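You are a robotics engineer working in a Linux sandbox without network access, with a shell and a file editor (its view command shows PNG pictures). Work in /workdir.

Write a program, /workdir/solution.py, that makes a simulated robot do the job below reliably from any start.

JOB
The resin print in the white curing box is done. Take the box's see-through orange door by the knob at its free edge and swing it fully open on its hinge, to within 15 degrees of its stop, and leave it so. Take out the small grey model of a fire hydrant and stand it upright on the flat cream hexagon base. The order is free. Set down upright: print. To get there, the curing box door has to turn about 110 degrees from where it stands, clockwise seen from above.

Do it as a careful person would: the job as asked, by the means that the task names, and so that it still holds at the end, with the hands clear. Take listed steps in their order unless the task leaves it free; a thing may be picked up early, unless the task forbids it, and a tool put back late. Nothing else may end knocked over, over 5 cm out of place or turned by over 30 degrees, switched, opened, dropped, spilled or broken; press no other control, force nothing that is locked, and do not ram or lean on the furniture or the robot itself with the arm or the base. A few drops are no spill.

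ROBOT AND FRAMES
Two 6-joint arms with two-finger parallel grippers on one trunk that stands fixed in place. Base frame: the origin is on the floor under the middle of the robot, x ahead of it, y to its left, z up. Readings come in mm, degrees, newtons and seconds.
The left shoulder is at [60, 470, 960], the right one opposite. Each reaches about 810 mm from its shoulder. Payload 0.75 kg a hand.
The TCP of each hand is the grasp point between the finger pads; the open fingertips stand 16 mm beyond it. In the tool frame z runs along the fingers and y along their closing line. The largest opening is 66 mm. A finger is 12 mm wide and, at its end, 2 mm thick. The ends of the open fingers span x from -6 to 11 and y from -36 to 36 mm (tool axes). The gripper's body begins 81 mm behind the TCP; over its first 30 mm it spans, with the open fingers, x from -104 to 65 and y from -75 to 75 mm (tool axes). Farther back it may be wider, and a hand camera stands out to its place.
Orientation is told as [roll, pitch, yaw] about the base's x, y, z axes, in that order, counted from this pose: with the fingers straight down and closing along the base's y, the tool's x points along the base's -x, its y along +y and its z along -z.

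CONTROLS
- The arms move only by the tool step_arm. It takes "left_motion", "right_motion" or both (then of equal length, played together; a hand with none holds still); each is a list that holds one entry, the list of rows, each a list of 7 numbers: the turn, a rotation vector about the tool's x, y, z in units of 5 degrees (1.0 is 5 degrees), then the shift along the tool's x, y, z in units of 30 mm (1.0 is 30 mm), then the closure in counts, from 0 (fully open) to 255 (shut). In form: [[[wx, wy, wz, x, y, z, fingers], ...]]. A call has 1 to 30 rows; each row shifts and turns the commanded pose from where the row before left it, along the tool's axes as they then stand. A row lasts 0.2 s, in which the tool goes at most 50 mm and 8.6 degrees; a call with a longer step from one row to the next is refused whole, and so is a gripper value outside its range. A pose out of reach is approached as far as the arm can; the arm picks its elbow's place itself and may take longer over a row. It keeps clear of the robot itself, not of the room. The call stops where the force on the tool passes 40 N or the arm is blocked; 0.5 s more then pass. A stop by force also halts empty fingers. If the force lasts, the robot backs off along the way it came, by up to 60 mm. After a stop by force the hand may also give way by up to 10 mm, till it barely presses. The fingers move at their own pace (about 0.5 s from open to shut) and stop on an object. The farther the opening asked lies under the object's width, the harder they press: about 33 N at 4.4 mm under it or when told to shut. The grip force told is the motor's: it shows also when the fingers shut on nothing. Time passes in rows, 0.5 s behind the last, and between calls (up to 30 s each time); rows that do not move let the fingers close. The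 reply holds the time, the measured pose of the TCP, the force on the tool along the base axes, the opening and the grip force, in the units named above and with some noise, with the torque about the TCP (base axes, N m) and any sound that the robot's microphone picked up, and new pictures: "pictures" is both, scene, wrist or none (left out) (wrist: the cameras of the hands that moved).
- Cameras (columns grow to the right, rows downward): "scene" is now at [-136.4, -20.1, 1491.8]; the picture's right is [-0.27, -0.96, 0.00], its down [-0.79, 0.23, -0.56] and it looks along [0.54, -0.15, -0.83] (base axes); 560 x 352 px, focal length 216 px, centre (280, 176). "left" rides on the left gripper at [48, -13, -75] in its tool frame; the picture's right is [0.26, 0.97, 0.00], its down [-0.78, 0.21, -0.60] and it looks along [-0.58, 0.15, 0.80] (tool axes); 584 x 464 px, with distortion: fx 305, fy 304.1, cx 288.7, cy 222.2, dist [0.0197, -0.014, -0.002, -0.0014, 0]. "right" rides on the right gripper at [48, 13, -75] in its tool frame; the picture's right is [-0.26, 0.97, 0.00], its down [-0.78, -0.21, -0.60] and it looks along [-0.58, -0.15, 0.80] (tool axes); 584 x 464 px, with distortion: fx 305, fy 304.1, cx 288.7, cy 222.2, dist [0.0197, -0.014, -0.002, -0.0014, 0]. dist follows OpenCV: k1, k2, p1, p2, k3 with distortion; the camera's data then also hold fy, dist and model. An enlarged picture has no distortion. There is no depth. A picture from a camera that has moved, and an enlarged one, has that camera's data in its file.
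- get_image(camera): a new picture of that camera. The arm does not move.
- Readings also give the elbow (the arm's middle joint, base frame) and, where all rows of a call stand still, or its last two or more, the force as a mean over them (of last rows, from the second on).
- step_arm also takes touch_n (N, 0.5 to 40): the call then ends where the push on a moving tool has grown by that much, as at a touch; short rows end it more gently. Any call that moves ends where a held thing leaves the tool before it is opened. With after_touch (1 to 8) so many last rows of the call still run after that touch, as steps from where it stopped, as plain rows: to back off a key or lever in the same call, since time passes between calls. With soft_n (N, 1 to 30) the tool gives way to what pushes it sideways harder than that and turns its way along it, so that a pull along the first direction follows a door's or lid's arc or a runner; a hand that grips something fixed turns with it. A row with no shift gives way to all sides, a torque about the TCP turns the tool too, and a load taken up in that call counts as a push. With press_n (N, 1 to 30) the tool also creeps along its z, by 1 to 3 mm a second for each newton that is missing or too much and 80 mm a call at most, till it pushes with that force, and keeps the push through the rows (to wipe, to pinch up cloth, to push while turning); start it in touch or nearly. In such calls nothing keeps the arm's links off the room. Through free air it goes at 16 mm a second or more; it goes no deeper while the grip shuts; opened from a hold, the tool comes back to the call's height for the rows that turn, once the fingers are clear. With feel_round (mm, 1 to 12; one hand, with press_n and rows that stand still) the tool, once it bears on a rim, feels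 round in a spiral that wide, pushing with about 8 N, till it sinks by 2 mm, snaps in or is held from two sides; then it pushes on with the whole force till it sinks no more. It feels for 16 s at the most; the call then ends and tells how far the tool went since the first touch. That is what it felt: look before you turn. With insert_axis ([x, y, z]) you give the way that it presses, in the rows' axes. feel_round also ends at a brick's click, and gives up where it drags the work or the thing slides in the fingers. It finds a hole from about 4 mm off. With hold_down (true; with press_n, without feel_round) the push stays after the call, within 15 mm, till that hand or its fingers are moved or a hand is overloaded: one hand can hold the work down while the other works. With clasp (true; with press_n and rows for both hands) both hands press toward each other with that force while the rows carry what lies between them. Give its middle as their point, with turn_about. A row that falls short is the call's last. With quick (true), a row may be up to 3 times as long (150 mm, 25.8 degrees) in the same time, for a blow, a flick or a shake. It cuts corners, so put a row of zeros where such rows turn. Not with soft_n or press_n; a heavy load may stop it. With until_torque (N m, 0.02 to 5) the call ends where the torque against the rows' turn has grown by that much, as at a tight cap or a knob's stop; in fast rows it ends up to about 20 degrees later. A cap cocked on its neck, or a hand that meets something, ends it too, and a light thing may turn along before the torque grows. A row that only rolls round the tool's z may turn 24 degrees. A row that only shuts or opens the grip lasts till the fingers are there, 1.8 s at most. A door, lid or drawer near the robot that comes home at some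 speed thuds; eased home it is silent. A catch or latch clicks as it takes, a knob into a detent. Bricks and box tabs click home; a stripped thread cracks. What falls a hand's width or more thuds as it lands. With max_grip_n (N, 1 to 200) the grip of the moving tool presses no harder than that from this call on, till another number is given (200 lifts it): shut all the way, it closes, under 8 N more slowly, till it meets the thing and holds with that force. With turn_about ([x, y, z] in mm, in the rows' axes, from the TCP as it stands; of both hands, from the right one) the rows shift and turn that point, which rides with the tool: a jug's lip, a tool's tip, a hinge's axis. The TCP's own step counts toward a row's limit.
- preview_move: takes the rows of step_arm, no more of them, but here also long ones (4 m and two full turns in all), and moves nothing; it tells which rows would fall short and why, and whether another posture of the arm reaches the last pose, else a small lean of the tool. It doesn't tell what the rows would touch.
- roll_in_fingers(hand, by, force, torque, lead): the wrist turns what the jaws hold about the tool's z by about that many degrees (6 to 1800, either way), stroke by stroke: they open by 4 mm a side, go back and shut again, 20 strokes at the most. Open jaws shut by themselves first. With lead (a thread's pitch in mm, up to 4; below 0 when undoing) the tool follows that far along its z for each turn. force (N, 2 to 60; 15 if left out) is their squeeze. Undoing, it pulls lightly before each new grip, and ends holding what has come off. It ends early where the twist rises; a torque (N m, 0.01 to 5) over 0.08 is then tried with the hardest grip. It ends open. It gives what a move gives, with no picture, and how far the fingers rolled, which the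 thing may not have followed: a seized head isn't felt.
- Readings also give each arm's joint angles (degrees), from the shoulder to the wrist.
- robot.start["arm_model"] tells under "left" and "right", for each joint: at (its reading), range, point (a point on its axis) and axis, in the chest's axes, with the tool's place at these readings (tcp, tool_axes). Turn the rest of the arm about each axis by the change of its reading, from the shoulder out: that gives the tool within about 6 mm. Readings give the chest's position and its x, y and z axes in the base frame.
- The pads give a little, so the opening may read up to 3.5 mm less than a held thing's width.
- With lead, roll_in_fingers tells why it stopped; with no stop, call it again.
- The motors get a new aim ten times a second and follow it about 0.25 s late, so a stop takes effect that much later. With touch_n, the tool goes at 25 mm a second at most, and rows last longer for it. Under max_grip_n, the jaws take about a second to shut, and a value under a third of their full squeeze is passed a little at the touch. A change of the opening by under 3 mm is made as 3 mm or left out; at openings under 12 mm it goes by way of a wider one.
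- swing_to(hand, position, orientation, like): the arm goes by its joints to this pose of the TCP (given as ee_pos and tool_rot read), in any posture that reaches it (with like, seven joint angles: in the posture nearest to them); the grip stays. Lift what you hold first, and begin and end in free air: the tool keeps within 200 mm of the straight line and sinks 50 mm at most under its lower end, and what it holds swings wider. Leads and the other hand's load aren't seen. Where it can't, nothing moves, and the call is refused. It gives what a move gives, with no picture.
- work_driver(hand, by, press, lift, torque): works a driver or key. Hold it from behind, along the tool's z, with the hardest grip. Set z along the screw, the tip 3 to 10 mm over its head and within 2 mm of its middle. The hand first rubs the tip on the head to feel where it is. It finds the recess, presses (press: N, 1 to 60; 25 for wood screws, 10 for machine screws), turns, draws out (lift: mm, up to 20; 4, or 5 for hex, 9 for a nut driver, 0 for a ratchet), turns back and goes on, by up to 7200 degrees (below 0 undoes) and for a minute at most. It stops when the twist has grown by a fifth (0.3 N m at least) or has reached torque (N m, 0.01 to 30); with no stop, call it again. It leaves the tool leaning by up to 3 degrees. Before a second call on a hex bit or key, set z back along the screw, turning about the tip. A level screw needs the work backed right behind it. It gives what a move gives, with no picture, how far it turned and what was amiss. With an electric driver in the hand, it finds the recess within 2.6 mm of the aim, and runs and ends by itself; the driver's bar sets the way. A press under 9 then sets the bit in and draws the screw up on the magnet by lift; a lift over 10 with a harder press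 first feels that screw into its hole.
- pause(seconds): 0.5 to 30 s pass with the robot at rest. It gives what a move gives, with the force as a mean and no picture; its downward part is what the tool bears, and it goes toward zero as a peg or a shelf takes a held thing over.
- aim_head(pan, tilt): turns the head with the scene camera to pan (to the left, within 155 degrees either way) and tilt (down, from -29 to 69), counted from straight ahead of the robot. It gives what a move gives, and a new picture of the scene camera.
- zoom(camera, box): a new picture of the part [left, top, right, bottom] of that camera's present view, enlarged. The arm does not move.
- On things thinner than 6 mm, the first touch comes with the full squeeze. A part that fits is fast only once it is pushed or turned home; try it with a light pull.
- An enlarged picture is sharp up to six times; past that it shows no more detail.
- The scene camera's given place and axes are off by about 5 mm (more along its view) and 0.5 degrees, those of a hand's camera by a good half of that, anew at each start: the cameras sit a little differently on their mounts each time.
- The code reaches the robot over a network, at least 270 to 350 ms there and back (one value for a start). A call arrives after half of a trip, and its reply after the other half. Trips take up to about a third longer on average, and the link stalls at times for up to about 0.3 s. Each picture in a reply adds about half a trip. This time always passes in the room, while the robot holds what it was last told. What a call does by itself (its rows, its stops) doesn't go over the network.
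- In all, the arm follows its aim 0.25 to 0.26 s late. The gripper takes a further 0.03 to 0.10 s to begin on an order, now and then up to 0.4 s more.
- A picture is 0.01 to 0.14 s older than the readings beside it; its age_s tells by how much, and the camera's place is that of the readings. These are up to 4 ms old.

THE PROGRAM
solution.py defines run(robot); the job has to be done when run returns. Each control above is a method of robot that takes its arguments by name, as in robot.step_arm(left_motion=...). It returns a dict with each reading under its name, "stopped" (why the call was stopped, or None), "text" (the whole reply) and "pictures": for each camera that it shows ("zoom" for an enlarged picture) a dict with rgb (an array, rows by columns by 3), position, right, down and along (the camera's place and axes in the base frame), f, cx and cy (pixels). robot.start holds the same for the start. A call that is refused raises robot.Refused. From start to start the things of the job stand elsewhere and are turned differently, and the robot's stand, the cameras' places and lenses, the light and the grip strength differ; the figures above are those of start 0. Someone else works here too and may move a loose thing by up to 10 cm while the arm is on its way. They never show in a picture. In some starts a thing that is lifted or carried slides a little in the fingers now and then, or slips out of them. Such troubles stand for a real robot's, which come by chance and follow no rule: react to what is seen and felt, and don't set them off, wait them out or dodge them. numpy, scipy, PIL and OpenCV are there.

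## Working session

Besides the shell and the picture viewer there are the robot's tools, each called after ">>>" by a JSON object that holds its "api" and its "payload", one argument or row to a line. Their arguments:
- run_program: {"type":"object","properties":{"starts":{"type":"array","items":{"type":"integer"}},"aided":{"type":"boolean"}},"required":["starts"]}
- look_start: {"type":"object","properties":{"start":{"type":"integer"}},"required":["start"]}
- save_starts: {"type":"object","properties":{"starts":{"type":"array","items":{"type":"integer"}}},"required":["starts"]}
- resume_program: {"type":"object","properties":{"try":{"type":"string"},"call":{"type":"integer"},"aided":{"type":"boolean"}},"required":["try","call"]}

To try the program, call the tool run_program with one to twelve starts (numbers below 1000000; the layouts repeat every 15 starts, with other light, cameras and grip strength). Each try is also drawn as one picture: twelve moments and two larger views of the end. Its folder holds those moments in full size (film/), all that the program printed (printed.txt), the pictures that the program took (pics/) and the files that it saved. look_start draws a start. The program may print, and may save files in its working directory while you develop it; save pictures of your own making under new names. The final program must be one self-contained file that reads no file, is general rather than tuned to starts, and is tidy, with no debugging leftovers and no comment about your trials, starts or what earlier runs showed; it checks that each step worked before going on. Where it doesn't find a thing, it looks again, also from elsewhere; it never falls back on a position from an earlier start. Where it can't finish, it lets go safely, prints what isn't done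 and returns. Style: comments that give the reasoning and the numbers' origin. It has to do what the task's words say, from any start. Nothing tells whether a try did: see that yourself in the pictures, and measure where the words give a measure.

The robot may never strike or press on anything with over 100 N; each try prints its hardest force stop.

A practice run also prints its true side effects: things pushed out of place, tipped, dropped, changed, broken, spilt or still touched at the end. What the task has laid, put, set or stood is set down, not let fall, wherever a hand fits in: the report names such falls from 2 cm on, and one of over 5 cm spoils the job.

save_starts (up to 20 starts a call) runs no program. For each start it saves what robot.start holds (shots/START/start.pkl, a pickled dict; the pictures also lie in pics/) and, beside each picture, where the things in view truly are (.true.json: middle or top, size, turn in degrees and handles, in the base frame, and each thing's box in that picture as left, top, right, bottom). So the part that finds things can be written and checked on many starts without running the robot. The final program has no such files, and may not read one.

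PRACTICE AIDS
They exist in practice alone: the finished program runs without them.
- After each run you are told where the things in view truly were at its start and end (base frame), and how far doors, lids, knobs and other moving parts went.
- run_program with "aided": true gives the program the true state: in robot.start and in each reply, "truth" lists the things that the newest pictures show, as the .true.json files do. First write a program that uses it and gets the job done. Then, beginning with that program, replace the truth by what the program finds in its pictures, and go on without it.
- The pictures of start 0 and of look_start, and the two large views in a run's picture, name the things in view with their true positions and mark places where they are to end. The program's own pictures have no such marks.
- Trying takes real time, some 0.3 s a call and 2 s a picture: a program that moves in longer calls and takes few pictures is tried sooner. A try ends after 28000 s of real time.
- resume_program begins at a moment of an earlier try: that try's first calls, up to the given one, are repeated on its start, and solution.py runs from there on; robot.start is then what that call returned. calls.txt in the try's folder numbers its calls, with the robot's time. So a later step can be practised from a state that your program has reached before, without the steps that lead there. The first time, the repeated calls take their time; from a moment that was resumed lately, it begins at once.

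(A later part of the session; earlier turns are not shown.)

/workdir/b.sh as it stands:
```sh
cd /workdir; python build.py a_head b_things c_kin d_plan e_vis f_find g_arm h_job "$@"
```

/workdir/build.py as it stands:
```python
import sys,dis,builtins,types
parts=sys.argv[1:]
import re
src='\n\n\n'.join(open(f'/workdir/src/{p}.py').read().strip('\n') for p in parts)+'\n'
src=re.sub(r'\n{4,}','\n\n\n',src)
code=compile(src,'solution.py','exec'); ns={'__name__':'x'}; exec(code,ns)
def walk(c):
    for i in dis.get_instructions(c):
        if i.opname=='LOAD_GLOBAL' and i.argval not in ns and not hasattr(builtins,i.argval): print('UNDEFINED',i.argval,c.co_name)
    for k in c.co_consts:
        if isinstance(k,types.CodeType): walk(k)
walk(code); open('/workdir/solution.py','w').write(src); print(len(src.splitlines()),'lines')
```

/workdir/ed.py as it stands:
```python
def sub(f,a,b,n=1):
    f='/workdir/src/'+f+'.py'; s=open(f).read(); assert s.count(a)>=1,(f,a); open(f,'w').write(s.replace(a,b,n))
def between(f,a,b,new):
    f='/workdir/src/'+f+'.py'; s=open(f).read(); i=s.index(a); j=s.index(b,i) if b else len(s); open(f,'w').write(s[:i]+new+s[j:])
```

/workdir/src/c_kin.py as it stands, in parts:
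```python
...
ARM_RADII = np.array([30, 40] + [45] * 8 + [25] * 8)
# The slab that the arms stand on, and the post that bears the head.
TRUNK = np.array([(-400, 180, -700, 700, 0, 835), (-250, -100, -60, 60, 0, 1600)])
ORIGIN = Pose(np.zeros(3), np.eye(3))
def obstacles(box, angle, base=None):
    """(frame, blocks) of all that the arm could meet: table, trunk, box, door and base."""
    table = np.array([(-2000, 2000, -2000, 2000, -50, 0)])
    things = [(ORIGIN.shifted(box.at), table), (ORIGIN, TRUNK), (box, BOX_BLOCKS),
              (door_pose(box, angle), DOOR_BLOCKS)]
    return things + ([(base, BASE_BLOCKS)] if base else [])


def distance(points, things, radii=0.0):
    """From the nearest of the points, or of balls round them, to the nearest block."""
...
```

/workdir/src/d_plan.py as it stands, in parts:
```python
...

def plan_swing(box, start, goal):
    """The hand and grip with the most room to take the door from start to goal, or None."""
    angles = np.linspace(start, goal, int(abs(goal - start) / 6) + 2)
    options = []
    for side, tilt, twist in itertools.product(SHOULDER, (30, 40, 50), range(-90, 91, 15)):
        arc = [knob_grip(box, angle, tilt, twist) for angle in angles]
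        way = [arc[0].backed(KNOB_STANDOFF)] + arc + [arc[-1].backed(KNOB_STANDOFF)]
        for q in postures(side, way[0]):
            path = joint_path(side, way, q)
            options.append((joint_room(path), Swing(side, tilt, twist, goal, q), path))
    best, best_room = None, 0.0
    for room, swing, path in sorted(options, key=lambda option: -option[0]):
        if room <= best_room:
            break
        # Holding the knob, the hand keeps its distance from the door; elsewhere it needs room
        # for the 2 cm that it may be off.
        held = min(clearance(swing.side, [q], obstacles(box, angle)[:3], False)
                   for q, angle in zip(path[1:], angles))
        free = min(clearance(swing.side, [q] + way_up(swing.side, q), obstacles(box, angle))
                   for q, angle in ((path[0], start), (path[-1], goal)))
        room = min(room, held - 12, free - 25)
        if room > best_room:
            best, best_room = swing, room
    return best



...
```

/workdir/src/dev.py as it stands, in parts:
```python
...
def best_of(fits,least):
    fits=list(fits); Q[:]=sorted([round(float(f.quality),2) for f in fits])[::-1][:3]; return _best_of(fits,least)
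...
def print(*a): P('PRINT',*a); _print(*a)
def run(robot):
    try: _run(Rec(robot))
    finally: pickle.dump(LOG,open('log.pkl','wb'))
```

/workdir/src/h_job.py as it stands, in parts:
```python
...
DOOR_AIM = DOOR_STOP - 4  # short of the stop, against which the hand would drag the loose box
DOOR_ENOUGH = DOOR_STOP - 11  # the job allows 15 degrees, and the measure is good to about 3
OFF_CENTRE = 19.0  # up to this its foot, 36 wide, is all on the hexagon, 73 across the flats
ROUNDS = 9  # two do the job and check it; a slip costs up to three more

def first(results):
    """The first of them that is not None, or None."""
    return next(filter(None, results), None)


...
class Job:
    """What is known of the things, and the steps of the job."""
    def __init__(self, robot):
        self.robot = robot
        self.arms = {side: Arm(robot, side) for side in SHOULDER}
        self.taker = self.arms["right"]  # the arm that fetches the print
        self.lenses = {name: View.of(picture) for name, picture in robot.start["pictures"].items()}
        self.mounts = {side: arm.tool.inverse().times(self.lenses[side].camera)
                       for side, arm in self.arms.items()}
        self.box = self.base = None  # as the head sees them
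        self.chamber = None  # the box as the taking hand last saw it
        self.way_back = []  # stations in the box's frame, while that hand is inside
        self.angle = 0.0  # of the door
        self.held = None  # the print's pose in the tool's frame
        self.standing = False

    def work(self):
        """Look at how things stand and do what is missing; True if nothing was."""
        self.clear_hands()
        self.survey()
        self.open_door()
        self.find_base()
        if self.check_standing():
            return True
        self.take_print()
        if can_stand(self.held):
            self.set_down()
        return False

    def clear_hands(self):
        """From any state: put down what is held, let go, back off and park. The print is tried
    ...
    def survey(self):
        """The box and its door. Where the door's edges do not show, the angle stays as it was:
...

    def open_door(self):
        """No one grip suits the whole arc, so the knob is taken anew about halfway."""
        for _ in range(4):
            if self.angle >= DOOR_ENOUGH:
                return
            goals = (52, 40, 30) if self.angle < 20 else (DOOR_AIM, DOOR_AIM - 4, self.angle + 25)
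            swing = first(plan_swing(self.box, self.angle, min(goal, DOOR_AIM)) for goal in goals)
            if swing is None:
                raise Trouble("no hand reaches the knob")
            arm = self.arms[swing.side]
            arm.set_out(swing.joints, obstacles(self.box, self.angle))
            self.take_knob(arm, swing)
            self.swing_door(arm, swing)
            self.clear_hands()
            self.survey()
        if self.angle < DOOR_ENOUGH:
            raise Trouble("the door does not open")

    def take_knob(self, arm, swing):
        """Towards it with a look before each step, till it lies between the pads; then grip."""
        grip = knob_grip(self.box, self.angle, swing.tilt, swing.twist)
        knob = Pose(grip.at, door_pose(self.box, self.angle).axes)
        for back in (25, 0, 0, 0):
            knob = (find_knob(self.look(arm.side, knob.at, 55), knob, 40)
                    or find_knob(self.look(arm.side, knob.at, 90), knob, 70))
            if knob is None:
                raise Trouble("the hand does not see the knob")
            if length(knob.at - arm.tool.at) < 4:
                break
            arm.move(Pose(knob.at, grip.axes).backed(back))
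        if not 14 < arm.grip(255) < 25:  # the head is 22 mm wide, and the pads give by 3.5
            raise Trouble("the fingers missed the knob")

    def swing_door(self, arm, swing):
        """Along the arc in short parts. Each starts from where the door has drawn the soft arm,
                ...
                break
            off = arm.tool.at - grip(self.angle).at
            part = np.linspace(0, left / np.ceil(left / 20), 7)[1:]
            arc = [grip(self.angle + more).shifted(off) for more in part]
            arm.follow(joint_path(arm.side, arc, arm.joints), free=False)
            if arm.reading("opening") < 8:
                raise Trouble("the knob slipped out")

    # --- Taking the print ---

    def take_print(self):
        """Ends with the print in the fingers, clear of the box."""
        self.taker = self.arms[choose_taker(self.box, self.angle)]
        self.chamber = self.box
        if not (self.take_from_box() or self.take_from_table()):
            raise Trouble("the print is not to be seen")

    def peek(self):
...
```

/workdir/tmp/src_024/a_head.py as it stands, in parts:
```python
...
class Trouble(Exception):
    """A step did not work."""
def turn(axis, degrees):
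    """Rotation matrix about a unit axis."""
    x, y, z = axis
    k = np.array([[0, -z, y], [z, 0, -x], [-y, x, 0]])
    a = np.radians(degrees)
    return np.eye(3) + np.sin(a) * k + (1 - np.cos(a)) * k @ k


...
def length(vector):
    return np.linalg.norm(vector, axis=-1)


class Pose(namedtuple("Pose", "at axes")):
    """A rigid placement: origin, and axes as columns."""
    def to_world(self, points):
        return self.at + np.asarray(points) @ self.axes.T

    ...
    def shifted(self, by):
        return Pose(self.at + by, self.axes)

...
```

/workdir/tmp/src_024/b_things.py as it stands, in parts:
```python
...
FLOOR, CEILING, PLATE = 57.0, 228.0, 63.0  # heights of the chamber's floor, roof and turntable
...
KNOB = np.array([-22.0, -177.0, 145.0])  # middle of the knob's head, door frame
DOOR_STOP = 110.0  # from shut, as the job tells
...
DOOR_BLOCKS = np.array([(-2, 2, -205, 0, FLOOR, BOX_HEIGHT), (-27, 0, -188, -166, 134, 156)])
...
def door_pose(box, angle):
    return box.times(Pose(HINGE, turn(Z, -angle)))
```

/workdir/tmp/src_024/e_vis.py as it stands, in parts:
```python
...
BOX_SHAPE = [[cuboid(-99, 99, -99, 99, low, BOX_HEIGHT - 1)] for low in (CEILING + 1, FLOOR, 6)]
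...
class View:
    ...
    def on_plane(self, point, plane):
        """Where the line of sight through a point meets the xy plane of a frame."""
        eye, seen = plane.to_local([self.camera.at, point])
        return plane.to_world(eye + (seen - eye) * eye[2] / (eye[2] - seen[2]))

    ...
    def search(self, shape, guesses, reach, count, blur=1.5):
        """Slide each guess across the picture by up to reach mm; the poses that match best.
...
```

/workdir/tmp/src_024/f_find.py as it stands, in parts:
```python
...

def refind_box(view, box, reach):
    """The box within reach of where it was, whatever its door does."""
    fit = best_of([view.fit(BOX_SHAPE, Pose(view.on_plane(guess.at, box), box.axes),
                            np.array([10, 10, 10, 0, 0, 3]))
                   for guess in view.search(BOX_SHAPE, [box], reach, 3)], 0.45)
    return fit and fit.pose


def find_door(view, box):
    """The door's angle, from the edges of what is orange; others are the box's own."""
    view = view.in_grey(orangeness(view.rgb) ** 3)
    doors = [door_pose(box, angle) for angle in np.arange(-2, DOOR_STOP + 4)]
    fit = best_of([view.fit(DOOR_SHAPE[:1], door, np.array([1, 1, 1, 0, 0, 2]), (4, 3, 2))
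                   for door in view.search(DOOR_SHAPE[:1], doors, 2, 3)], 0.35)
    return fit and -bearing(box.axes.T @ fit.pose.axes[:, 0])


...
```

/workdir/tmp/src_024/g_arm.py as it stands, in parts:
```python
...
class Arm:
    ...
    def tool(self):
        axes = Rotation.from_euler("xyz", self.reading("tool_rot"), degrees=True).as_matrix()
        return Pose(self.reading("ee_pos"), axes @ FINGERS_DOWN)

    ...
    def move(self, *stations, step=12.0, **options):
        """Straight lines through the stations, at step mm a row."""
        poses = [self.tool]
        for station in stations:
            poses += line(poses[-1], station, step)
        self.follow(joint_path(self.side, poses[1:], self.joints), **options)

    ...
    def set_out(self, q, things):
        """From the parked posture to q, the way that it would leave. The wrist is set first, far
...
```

View /workdir/runs/028_start43/film.png

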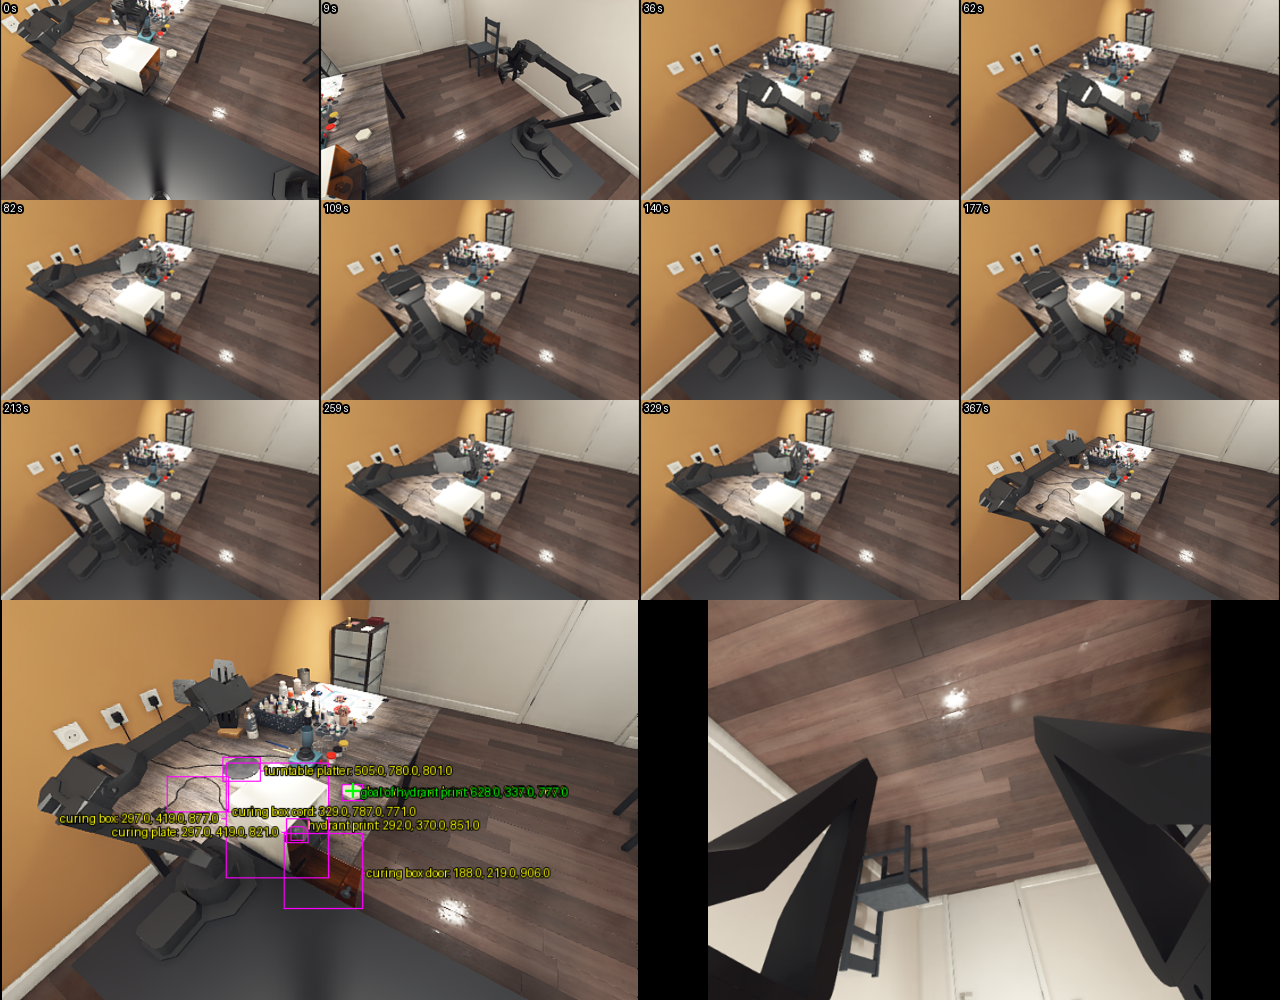

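```bash
cd /workdir && head -90 runs/028_start43/dev.txt | cut -c1-200; cat sl.py
```

```text
   TRUE curing box [301.0, 420.0, 877.0] [  0.   0. 117.] tilt 0 yaw 89.0
  l #1 t=2.4 [ 267.8  470.1 1070.9] err [0.  0.3 0.2] [-0.2 -0.1 -0.2] F [11  0  6] q [  0 -26 114   0  96  -8] op 65.9
  r #2 t=5.4 [ 307.7 -469.3 1074. ] err [1.4 0.7 2. ] [ 0.  -0.6 -0. ] F [10  0  5] q [  0 -26 113   0  85   0] op 65.9
[0] find_box [0.45, 0.43, 0.41] None
[1] find_box [0.52, 0.52, 0.52] None
[2] find_box [0.6, 0.59, 0.59] [300.4 421.8 760.4] moved [-233.2  206.1    0.4] up [0. 0.]
[3] refind_box [0.64] [301.  422.4 759.7] moved [ 0.6  0.6 -0.7] [0.  0.  0.1]
[3] find_door [0.64, 0.6, 0.6] -0.8799767192223542
plan_swing Swing(side='left', tilt=50, twist=0, goal=52, joints= 0.5
  l #11 t=22.1 [378.9 250.6 955.4] err [-0.3 -0.9 -2.9] [0.5 0.2 0.3] F [-1  2  4] q [ -47   27   81   26  103 -139] op 65.9
[4] find_knob [0.85, 0.85, 0.62] [370.5 287.3 902.7] moved [-8.6 -9.2 -2. ] [0. 0. 0.]
  l #13 t=24.5 [369.4 271.  919.1] err [-1.2 -0.2 -2.8] [-0.1  0.3 -0.1] F [ 12 -13  -3] q [ -47   25   91   26   94 -142] op 65.9
[5] find_knob [0.89, 0.88, 0.72] [371.5 290.9 902.2] moved [ 0.9  3.6 -0.5] [0. 0. 0.]
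  l #15 t=26.7 [370.3 290.7 900.5] err [-1.2 -0.2 -1.7] [ 0.1  0.5 -0.2] F [ 10 -12  -4] q [ -45   25   96   27   90 -142] op 65.9
[6] find_knob [0.87, 0.71, 0.54] [372.4 292.1 902.8] moved [0.9 1.2 0.6] [0. 0. 0.]
  l #18 t=31.1 [354.2 238.9 900.5] err [-2.4 -0.6 -0.4] [-0.   0.6  0.1] F [  4 -10   1] q [ -54   25   96   31   87 -136] op 19.8
  l #19 t=33.3 [323.4 196.4 900.1] err [-1.6  1.7 -0.4] [0.2 0.5 0.5] F [  4 -11   0] q [ -63   23   99   34   82 -131] op 19.8
  l #20 t=35.5 [281.9 165.  899.9] err [-0.9  2.  -0.2] [0.3 0.2 0.5] F [  2 -10   1] q [ -72   20  105   38   76 -127] op 19.8
  l #22 t=39.1 [244.3 134.1 951.3] err [-1.9 -0.7 -2.1] [-0.1  0.2  0.1] F [ 1 -1 -9] q [ -79   18   96   35   87 -125] op 65.7
  l #24 t=47.3 [ 298.9  582.1 1104.7] err [ 0.1 -2.1 -2.6] [-0.3  0.9 -0.6] F [12  0  5] q [   0  -26  114   35   87 -124] op 65.7
   TRUE hydrant prin [299.0, 369.0, 851.0] [-49.    1.1  91. ] tilt 0 yaw 87.0
[7] refind_box [0.78, 0.33] [300.2 419.1 760.5] moved [-0.8 -3.3  0.8] [ 0.  0. -0.]
[7] find_door [0.44, 0.44, 0.41] 51.042667099228474
plan_swing Swing(side='left', tilt=50, twist=0, goal=106.0, joints= 0.3
  l #28 t=57.3 [260.8 136.3 958.8] err [ 0.1  1.  -0.3] [ 0.4  0.  -0.1] F [0 0 4] q [ -76   18   94   36   88 -123] op 65.7
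[8] find_knob [0.93, 0.93, 0.47] [277.7 163.8 900.5] moved [-18.    0.3  -4.9] [0. 0. 0.]
  l #30 t=59.9 [265.7 154.6 916.5] err [ 0.5  0.9 -3.2] [-0.2  0.1  0.3] F [ 0 -2  5] q [ -75   19  102   36   80 -128] op 65.7
[9] find_knob [0.87, 0.67, 0.65] [281.4 165.6 900.9] moved [3.8 1.7 0.4] [0. 0. 0.]
  l #32 t=62.1 [281.7 165.4 901.4] err [ 0.3 -0.2  0.5] [-0.2 -0.1  0.4] F [-1 -3  5] q [ -72   20  105   38   76 -128] op 65.7
[10] find_knob [0.94, 0.78, 0.47] [282.6 165.6 902.3] moved [1.2 0.1 1.4] [0. 0. 0.]
  l #35 t=66.5 [231.9 148.2 901. ] err [ 1.7  4.4 -0. ] [0.6 0.1 0.8] F [ 1 -8 -4] q [ -82   15  112   42   70 -124] op 20.1
  l #36 t=68.7 [177.4 147.1 900.7] err [ 3.4  4.1 -0.3] [ 0.7 -0.4  1. ] F [ 2 -7 -1] q [ -92    9  122   46   64 -122] op 20.1
   STOPPED step_arm stopped in row 7 (left hand): the held thing left the tool; the commanded pose is now the measured one
  l #37 t=71.3 [119.4 160.4 899.8] err [ 0.4 -0.6 -0.9] [ 0.4 -0.1 -0. ] F [0 2 0] q [-103    1  132   50   57 -119] op 0.0
PRINT Trouble: the left arm stopped in row 7 (left hand): the held thing left the tool; the commanded pose is now the measured one.
  l #39 t=75.1 [ 76.3 172.7 951.2] err [ 0.1  0.3 -2.2] [ 0.5 -0.2  0.2] F [ 1 -2 -9] q [-112   -5  127   43   70 -116] op 65.9
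  l #41 t=85.1 [ 354.2  596.7 1136.4] err [ 0.3 -0.8  1.1] [ 0.  -0.  -0.4] F [11  0  5] q [   0  -26  113   43   70 -115] op 65.9
   TRUE hydrant prin [295.0, 367.0, 851.0] [-49.1   2.3  91. ] tilt 0 yaw 86.0
[11] refind_box [0.82, 0.35] [298.3 417.1 760.3] moved [-1.9 -1.9 -0.2] [ 0.   0.  -1.5]
[11] find_door [0.39, 0.38, 0.37] 94.52703093917457
plan_swing Swing(side='left', tilt=40, twist=-15, goal=106.0, joints= 0.6
  l #45 t=100.4 [104.2 159.6 948.9] err [-0.2  0.6  0.1] [0.4 0.4 0.1] F [0 0 7] q [-112   -2  131 -124  -69   37] op 65.9
[12] find_knob [0.88, 0.88, 0.87] [154.9 157.9 899.1] moved [-1.7 16.  -6.2] [0. 0. 0.]
  l #47 t=102.8 [136.1 163.9 914.2] err [-0.2 -0.1 -0.4] [0.  0.3 0.1] F [-2  0  7] q [-106    1  136 -117  -61   31] op 65.9
[13] find_knob [0.98, 0.98, 0.68] [157.8 155.8 900.5] moved [ 2.9 -2.1  1.4] [0. 0. 0.]
  l #49 t=105.0 [157.6 156.2 899.9] err [-0.2  0.4 -0.6] [ 0.3  0.1 -0.3] F [-3  0  7] q [-101    4  137 -112  -57   30] op 65.9
[14] find_knob [1.0, 1.0, 0.47] [158.6 154.8 902. ] moved [ 0.7 -0.9  1.5] [0. 0. 0.]
   STOPPED step_arm stopped in row 5 (left hand): the force on the tool passed its limit at 40 N (the readings are from after the stop); the commanded pose is now the measured one
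  l #52 t=108.9 [153.2 158.4 901.1] err [28.9 -8.5  1.2] [-0.2 -0.9  6.6] F [ 5  5 -2] q [-102    2  140 -108  -55   29] op 19.8
PRINT Trouble: the left arm stopped in row 5 (left hand): the force on the tool passed its limit at 40 N (the readings are from after the stop); the commanded pose is now the measured one.
  l #54 t=112.5 [100.  179.3 941.9] err [-1.7 -0.9 -1.9] [0.  0.4 0.4] F [  1  -3 -11] q [-115   -6  137 -121  -67   34] op 65.9
  l #56 t=122.9 [ 356.8  628.4 1177.7] err [-5.2  0.9 -1. ] [0.2 0.3 0.3] F [12 -1  5] q [   0  -27  114 -121  -68   35] op 65.9
[15] refind_box [0.77, 0.4, 0.36] [298.7 418.5 760.4] moved [0.4 1.4 0.1] [0.  0.  0.2]
[15] find_door [0.38, 0.37, 0.34] 93.25729935537944
plan_swing Swing(side='left', tilt=40, twist=-15, goal=106.0, joints= 0.6
  l #60 t=135.1 [108.5 154.4 950. ] err [-1.  -3.1  1.1] [ 0.1 -0.2 -0.3] F [ 1 -1  5] q [-111   -1  130 -123  -70   37] op 65.9
[16] find_knob [0.88, 0.87, 0.87] [154.2 159.  899.4] moved [-7.8 17.3 -6.1] [0. 0. 0.]
  l #62 t=137.5 [135.1 164.7 915.1] err [-0.3  0.   0.2] [-0.2 -0.1 -0.2] F [-3  0  7] q [-106    1  136 -118  -62   31] op 65.9
[17] find_knob [0.99, 0.99, 0.66] [157.8 157.1 900.5] moved [ 3.6 -1.9  1.1] [0. 0. 0.]
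  l #64 t=139.7 [158.6 158.3 899.5] err [ 0.8  1.2 -1. ] [ 0.1 -0.1  0.5] F [-1  6  5] q [-101    4  136 -114  -58   29] op 65.9
[18] find_knob [1.0, 1.0, 0.5] [158.4 155.8 901.7] moved [ 0.6 -1.3  1.2] [0. 0. 0.]
   STOPPED step_arm stopped in row 5 (left hand): the force on the tool passed its limit at 40 N (the readings are from after the stop); the commanded pose is now the measured one
  l #67 t=143.7 [152.  159.2 900.9] err [31.3 -9.4  0.6] [-0.1 -0.9  7.3] F [ 4  7 -1] q [-102    2  139 -109  -56   29] op 19.8
PRINT Trouble: the left arm stopped in row 5 (left hand): the force on the tool passed its limit at 40 N (the readings are from after the stop); the commanded pose is now the measured one.
  l #69 t=147.4 [101.3 180.2 940.9] err [ 0.7 -0.  -3.2] [ 0.7 -0.5  0.3] F [  2  -2 -11] q [-115   -4  137 -121  -69   34] op 65.5
  l #71 t=157.7 [ 350.5  629.4 1178.5] err [-6.9  0.3  1.1] [ 0.  -0.2 -0.1] F [12 -1  7] q [   0  -28  114 -121  -69   34] op 65.5
[19] refind_box [0.78, 0.36] [298.4 419.2 760.3] moved [-0.3  0.7 -0.2] [ 0.   0.  -0.4]
[19] find_door [0.38, 0.37, 0.34] 93.15179029951516
plan_swing Swing(side='left', tilt=40, twist=-15, goal=106.0, joints= 0.7
  l #75 t=169.9 [106.9 156.5 951.6] err [-0.7 -2.9  2.9] [-0.3  0.1 -0.6] F [-1  0  7] q [-111   -2  130 -123  -69   37] op 65.5
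[20] find_knob [0.88, 0.88, 0.87] [152.7 160.3 899.3] moved [-7.4 16.9 -6. ] [0. 0. 0.]
  l #77 t=172.3 [133.3 163.8 915.8] err [-0.6 -2.2  1. ] [-0.3  0.1 -0.1] F [-3  0  7] q [-106    1  136 -118  -63   31] op 65.5
[21] find_knob [0.97, 0.94, 0.66] [155.9 158.4 900.6] moved [ 3.3 -1.9  1.3] [0. 0. 0.]
  l #79 t=174.6 [155.7 157.1 901.7] err [-0.2 -1.3  1.1] [-0.  -0.2  0. ] F [-2  0  6] q [-102    4  136 -114  -59   29] op 65.5
[22] find_knob [1.0, 0.99, 0.48] [156.6 157.2 901.6] moved [ 0.7 -1.2  1. ] [0. 0. 0.]
   STOPPED step_arm stopped in row 5 (left hand): the force on the tool passed its limit at 40 N (the readings are from after the stop); the commanded pose is now the measured one
  l #82 t=178.4 [152.7 160.  901.6] err [ 34.2 -10.    0.5] [-0.2 -1.2  8.1] F [ 9  2 -3] q [-102    2  139 -110  -57   29] op 20.3
PRINT Trouble: the left arm stopped in row 5 (left hand): the force on the tool passed its limit at 40 N (the readings are from after the stop); the commanded pose is now the measured one.
  l #84 t=182.0 [ 98.2 180.9 941.7] err [-1.7  0.4 -2.7] [ 0.8 -0.2 -0.3] F [  2  -2 -10] q [-115   -5  137 -122  -69   35] op 65.4
  l #86 t=192.3 [ 351.8  629.5 1175.1] err [-4.8  1.  -0.7] [-0.2 -0.   0.1] F [10 -2  4] q [   0  -27  114 -122  -69   35] op 65.4
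[23] refind_box [0.77, 0.4, 0.34] [297.9 419.3 760.4] moved [-0.5  0.1  0.1] [ 0.   0.  -0.3]
[23] find_door [0.4, 0.36, 0.34] 91.74195707237108
plan_swing Swing(side='left', tilt=40, twist=-15, goal=106.0, joints= 0.7
  l #90 t=204.5 [108.7 156.6 949.1] err [-0.8 -1.8  0.3] [ 0.1  0.1 -0. ] F [-2 -2  5] q [-111   -1  130 -124  -70   37] op 65.4
[24] find_knob [0.84, 0.81, 0.81] [158.5 159.7 899.3] moved [-3.8 16.3 -6.1] [0. 0. 0.]
  l #92 t=206.9 [138.7 163.7 916.5] err [-1.  -1.3  1.7] [-0.3  0.1 -0.1] F [-2 -1  7] q [-105    1  135 -118  -63   31] op 65.4
[25] find_knob [0.98, 0.98, 0.62] [161.9 157.7 900.5] moved [ 3.4 -1.9  1.1] [0. 0. 0.]
  l #94 t=209.2 [161.6 156.7 900.9] err [-0.3 -1.   0.4] [-0.3  0.  -0.1] F [-2 -1  6] q [-100    4  136 -113  -58   29] op 65.4
[26] find_knob [1.0, 1.0, 0.47] [163.2 156.8 901.7] moved [ 1.3 -0.9  1.3] [0. 0. 0.]
   STOPPED step_arm stopped in row 5 (left hand): the force on the tool passed its limit at 40 N (the readings are from after the stop); the commanded pose is now the measured one
from lib import *
# usage: sl.py run idx,idx,.. cols scale
SH=dict(find_chamber=lambda p:(CHAMBER_SHAPE,Pose(p.to_world(PLATE*Z),p.axes)),find_print=lambda p:(PRINT_SHAPE,p),find_held=lambda p:(HELD_SHAPE,p.times(GRIP)),find_base=lambda p:(BASE_SHAPE,p),find_knob=lambda p:([KNOB_PARTS],p),find_box=lambda p:(BOX_SHAPE,p),refind_box=lambda p:(BOX_SHAPE,p),find_loose=lambda p:(PRINT_SHAPE,p),refind_loose=lambda p:(HELD_SHAPE,p.times(GRIP)),find_base_under=lambda p:([[BASE_TOP]],p))
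ims=[]; s=float(sys.argv[3])
for spec in sys.argv[1].split():
  run,idx=spec.split(':'); L=load(run)
  for i in map(int,idx.split(',')):
    e=L[i]; v=View.of(e['pic']); im=canvas(v,s,0.8)
    for name,a,r,q in e['calls']:
        if isinstance(r,tuple) and name in SH: show(im,v,*SH[name](Pose(*r[1:])),s,(0,255,0) if 'print' in name or 'held' in name else (255,200,0),7)
    ims.append(label(im,f"{run[-9:]} {i} "+' '.join(f"{c[0][5:]}{c[3][:1]}" for c in e['calls'])))
mont(ims,'tmp/m.png',int(sys.argv[2]),1)
```

```bash
cd /workdir && cat > /tmp/e.py <<'E'
from ed import *
sub('c_kin','''# The slab that the arms stand on, and the post that bears the head.
''','''# The slab that the arms stand on, and the post that bears the head, with 2 cm to spare.
''')
sub('d_plan','''def plan_swing(''','''def door_room(box):
    """The angle up to which the door's lower corner keeps clear of the robot's trunk."""
    corner = [0, DOOR_BLOCKS[0, 2], FLOOR]
    return next((angle for angle in np.arange(DOOR_STOP) if not distance(
        [door_pose(box, angle).to_world(corner)], [(ORIGIN, TRUNK)])), DOOR_STOP)


def plan_swing(''')
between('f_find','def refind_box','def find_door','''def refind_box(view, box, reach):
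    """The box within reach of where it was and turned by up to 15 degrees, whatever its door does."""
    guesses = [Pose(box.at, turn(Z, yaw) @ box.axes) for yaw in range(-12, 13, 4)]
    fit = best_of([view.fit(BOX_SHAPE, Pose(view.on_plane(guess.at, box), guess.axes),
                            np.array([10, 10, 10, 0, 0, 3]))
                   for guess in view.search(BOX_SHAPE, guesses, reach, 4)], 0.45)
    return fit and fit.pose


''')
between('h_job','    def open_door','    def take_knob','''    def open_door(self):
        """No one grip suits the whole arc, so the knob is taken anew about halfway."""
        while self.angle < DOOR_ENOUGH and self.knob_grips < KNOB_GRIPS:
            self.knob_grips += 1
            aim = min(DOOR_AIM, door_room(self.box))
            goals = (52, 40, 30) if self.angle < 20 else (aim, aim - 4, self.angle + 25)
            swing = first(plan_swing(self.box, self.angle, min(goal, aim)) for goal in goals)
            if swing is None:
                raise Trouble("no hand reaches the knob")
            arm = self.arms[swing.side]
            arm.set_out(swing.joints, obstacles(self.box, self.angle))
            self.take_knob(arm, swing)
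            self.swing_door(arm, swing)
            if aim < DOOR_ENOUGH + 3:
                self.draw_box(arm, DOOR_AIM - aim)
            self.clear_hands()
            self.survey()

''')
sub('h_job','''    # --- Taking the print ---
''','''    def draw_box(self, arm, missing):
        """The door would meet the trunk so many degrees early. A pull along the door draws the
        box's corner away and turns it; by the box's size, a millimetre frees 0.4 degrees."""
        pull = min(missing / 0.4, 40, MOST_PULL - self.pulled)
        self.pulled += pull
        along = door_pose(self.box, self.angle).axes @ (KNOB * [1, 1, 0])
        arm.move(arm.tool.shifted(pull * along / length(along)), step=3.0, free=False)

    # --- Taking the print ---
''')
sub('h_job','''ROUNDS = 9''','''KNOB_GRIPS = 6  # two are needed; a door that has not yielded to six is left as it is
MOST_PULL = 70.0  # the box's middle follows its corner by under half, and may end 50 mm off
ROUNDS = 9''')
sub('h_job','''        self.angle = 0.0  # of the door
''','''        self.angle = 0.0  # of the door
        self.knob_grips, self.pulled = 0, 0.0
''')
sub('h_job','''"""Look at how things stand and do what is missing; True if nothing was."""''','''"""Look at how things stand and do what is missing; True if nothing is left to try."""''')
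between('h_job','def run(robot)',None,'''def run(robot):
    job = Job(robot)
    for _ in range(ROUNDS):
        try:
            if job.work():
                break
        except (Trouble, robot.Refused) as trouble:
            print(f"Trouble: {trouble}.")
    for _ in range(3):
        with contextlib.suppress(Trouble, robot.Refused):
            job.clear_hands()
            break
    print("The door is open." if job.angle >= DOOR_ENOUGH else
          f"Not done: the door is open by only about {job.angle:.0f} degrees.")
    print("The print stands on the base." if job.standing else
          "Not done: the print has not been seen standing on the base.")
''')
E
python /tmp/e.py; sh b.sh dev
```

```text
1623 lines
```

>>> {"api": "run_program", "payload": {
  "starts": [43,103],
  "aided": true
}}

```text
start 43: the program ran to its end; ended at 177 s after 93 calls; force stops 0; side effects: none; picture: runs/029_start43/film.png
truly, at the start (base frame, mm): curing box door middle [304.0, 316.0, 906.0], turned to 0.0 degrees (shut 0.0, open 110.0); bare hexagon base middle [628.0, 337.0, 767.0], turned 20.0 degrees; curing box middle [301.0, 420.0, 877.0], turned 89.0 degrees; unpainted plaque middle [570.0, 515.0, 762.0], turned 6.0 degrees
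truly, at the end (base frame, mm): curing box door middle [190.0, 195.0, 906.0], turned to 104.4 degrees (shut 0.0, open 110.0); hydrant print middle [628.0, 337.0, 802.0], turned 36.0 degrees; bare hexagon base middle [628.0, 337.0, 767.0], turned 20.0 degrees; curing box middle [293.0, 411.0, 877.0], turned 96.0 degrees; curing plate middle [293.0, 411.0, 821.0], turned to -4.3 degrees (shut 0.0, open 360.0); shaker cup middle [685.0, 580.0, 841.0], slid to -0.0 (shut 0.0, open 4.0); unpainted plaque middle [570.0, 515.0, 762.0], turned 6.0 degrees; turntable platter middle [505.0, 780.0, 801.0], turned to -0.0 degrees (shut 0.0, open 360.0); display turntable middle [505.0, 775.0, 778.0], turned 90.0 degrees
truly, parts that move: curing box door turns from 0 (shut) to 110 (open) degrees: 0 at the start, 0 to 104.4 on the way, 104.4 at the end; start key slides from 0 (shut) to 2 (open) mm: -0 at the start, -0 to -0 on the way, -0 at the end; shaker switch turns from -9 (shut) to 9 (open) degrees: -9 at the start, -9 to -9 on the way, -9 at the end; shaker cup slides from 0 (shut) to 4 (open) mm: -0 at the start, -0 to -0 on the way, -0 at the end; turntable switch turns from -9 (shut) to 9 (open) degrees: -9 at the start, -9 to -9 on the way, -9 at the end; turntable platter turns from 0 (shut) to 360 (open) degrees: -0 at the start, -0 to -0 on the way, -0 at the end; curing plate turns from 0 (shut) to 360 (open) degrees: -0.3 at the start, -4.3 to 0.6 on the way, -4.3 at the end
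The door is open.
The print stands on the base.

start 103: the program ran to its end; ended at 178 s after 93 calls; force stops 0; side effects: none; picture: runs/029_start103/film.png
truly, at the start (base frame, mm): curing box door middle [305.0, 315.0, 906.0], turned to 0.0 degrees (shut 0.0, open 110.0); bare hexagon base middle [628.0, 337.0, 767.0], turned 20.0 degrees; curing box middle [301.0, 419.0, 877.0], turned 90.0 degrees
truly, at the end (base frame, mm): curing box door middle [190.0, 196.0, 906.0], turned to 104.3 degrees (shut 0.0, open 110.0); hydrant print middle [627.0, 335.0, 802.0], turned 53.0 degrees; bare hexagon base middle [628.0, 337.0, 767.0], turned 20.0 degrees; curing box middle [295.0, 411.0, 877.0], turned 96.0 degrees; curing plate middle [295.0, 411.0, 821.0], turned to -0.0 degrees (shut 0.0, open 360.0); turntable platter middle [505.0, 780.0, 801.0], turned to -0.0 degrees (shut 0.0, open 360.0); curing box cord middle [321.0, 781.0, 771.0]; display turntable middle [505.0, 775.0, 778.0], turned 90.0 degrees
truly, parts that move: curing box door turns from 0 (shut) to 110 (open) degrees: 0 at the start, 0 to 104.5 on the way, 104.3 at the end; start key slides from 0 (shut) to 2 (open) mm: -0 at the start, -0 to -0 on the way, -0 at the end; shaker switch turns from -9 (shut) to 9 (open) degrees: -9 at the start, -9 to -9 on the way, -9 at the end; shaker cup slides from 0 (shut) to 4 (open) mm: -0 at the start, -0 to -0 on the way, -0 at the end; turntable switch turns from -9 (shut) to 9 (open) degrees: -9 at the start, -9 to -9 on the way, -9 at the end; turntable platter turns from 0 (shut) to 360 (open) degrees: -0 at the start, -0 to -0 on the way, -0 at the end; curing plate turns from 0 (shut) to 360 (open) degrees: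 -0.3 at the start, -0.4 to -0 on the way, -0 at the end
The door is open.
The print stands on the base.
```

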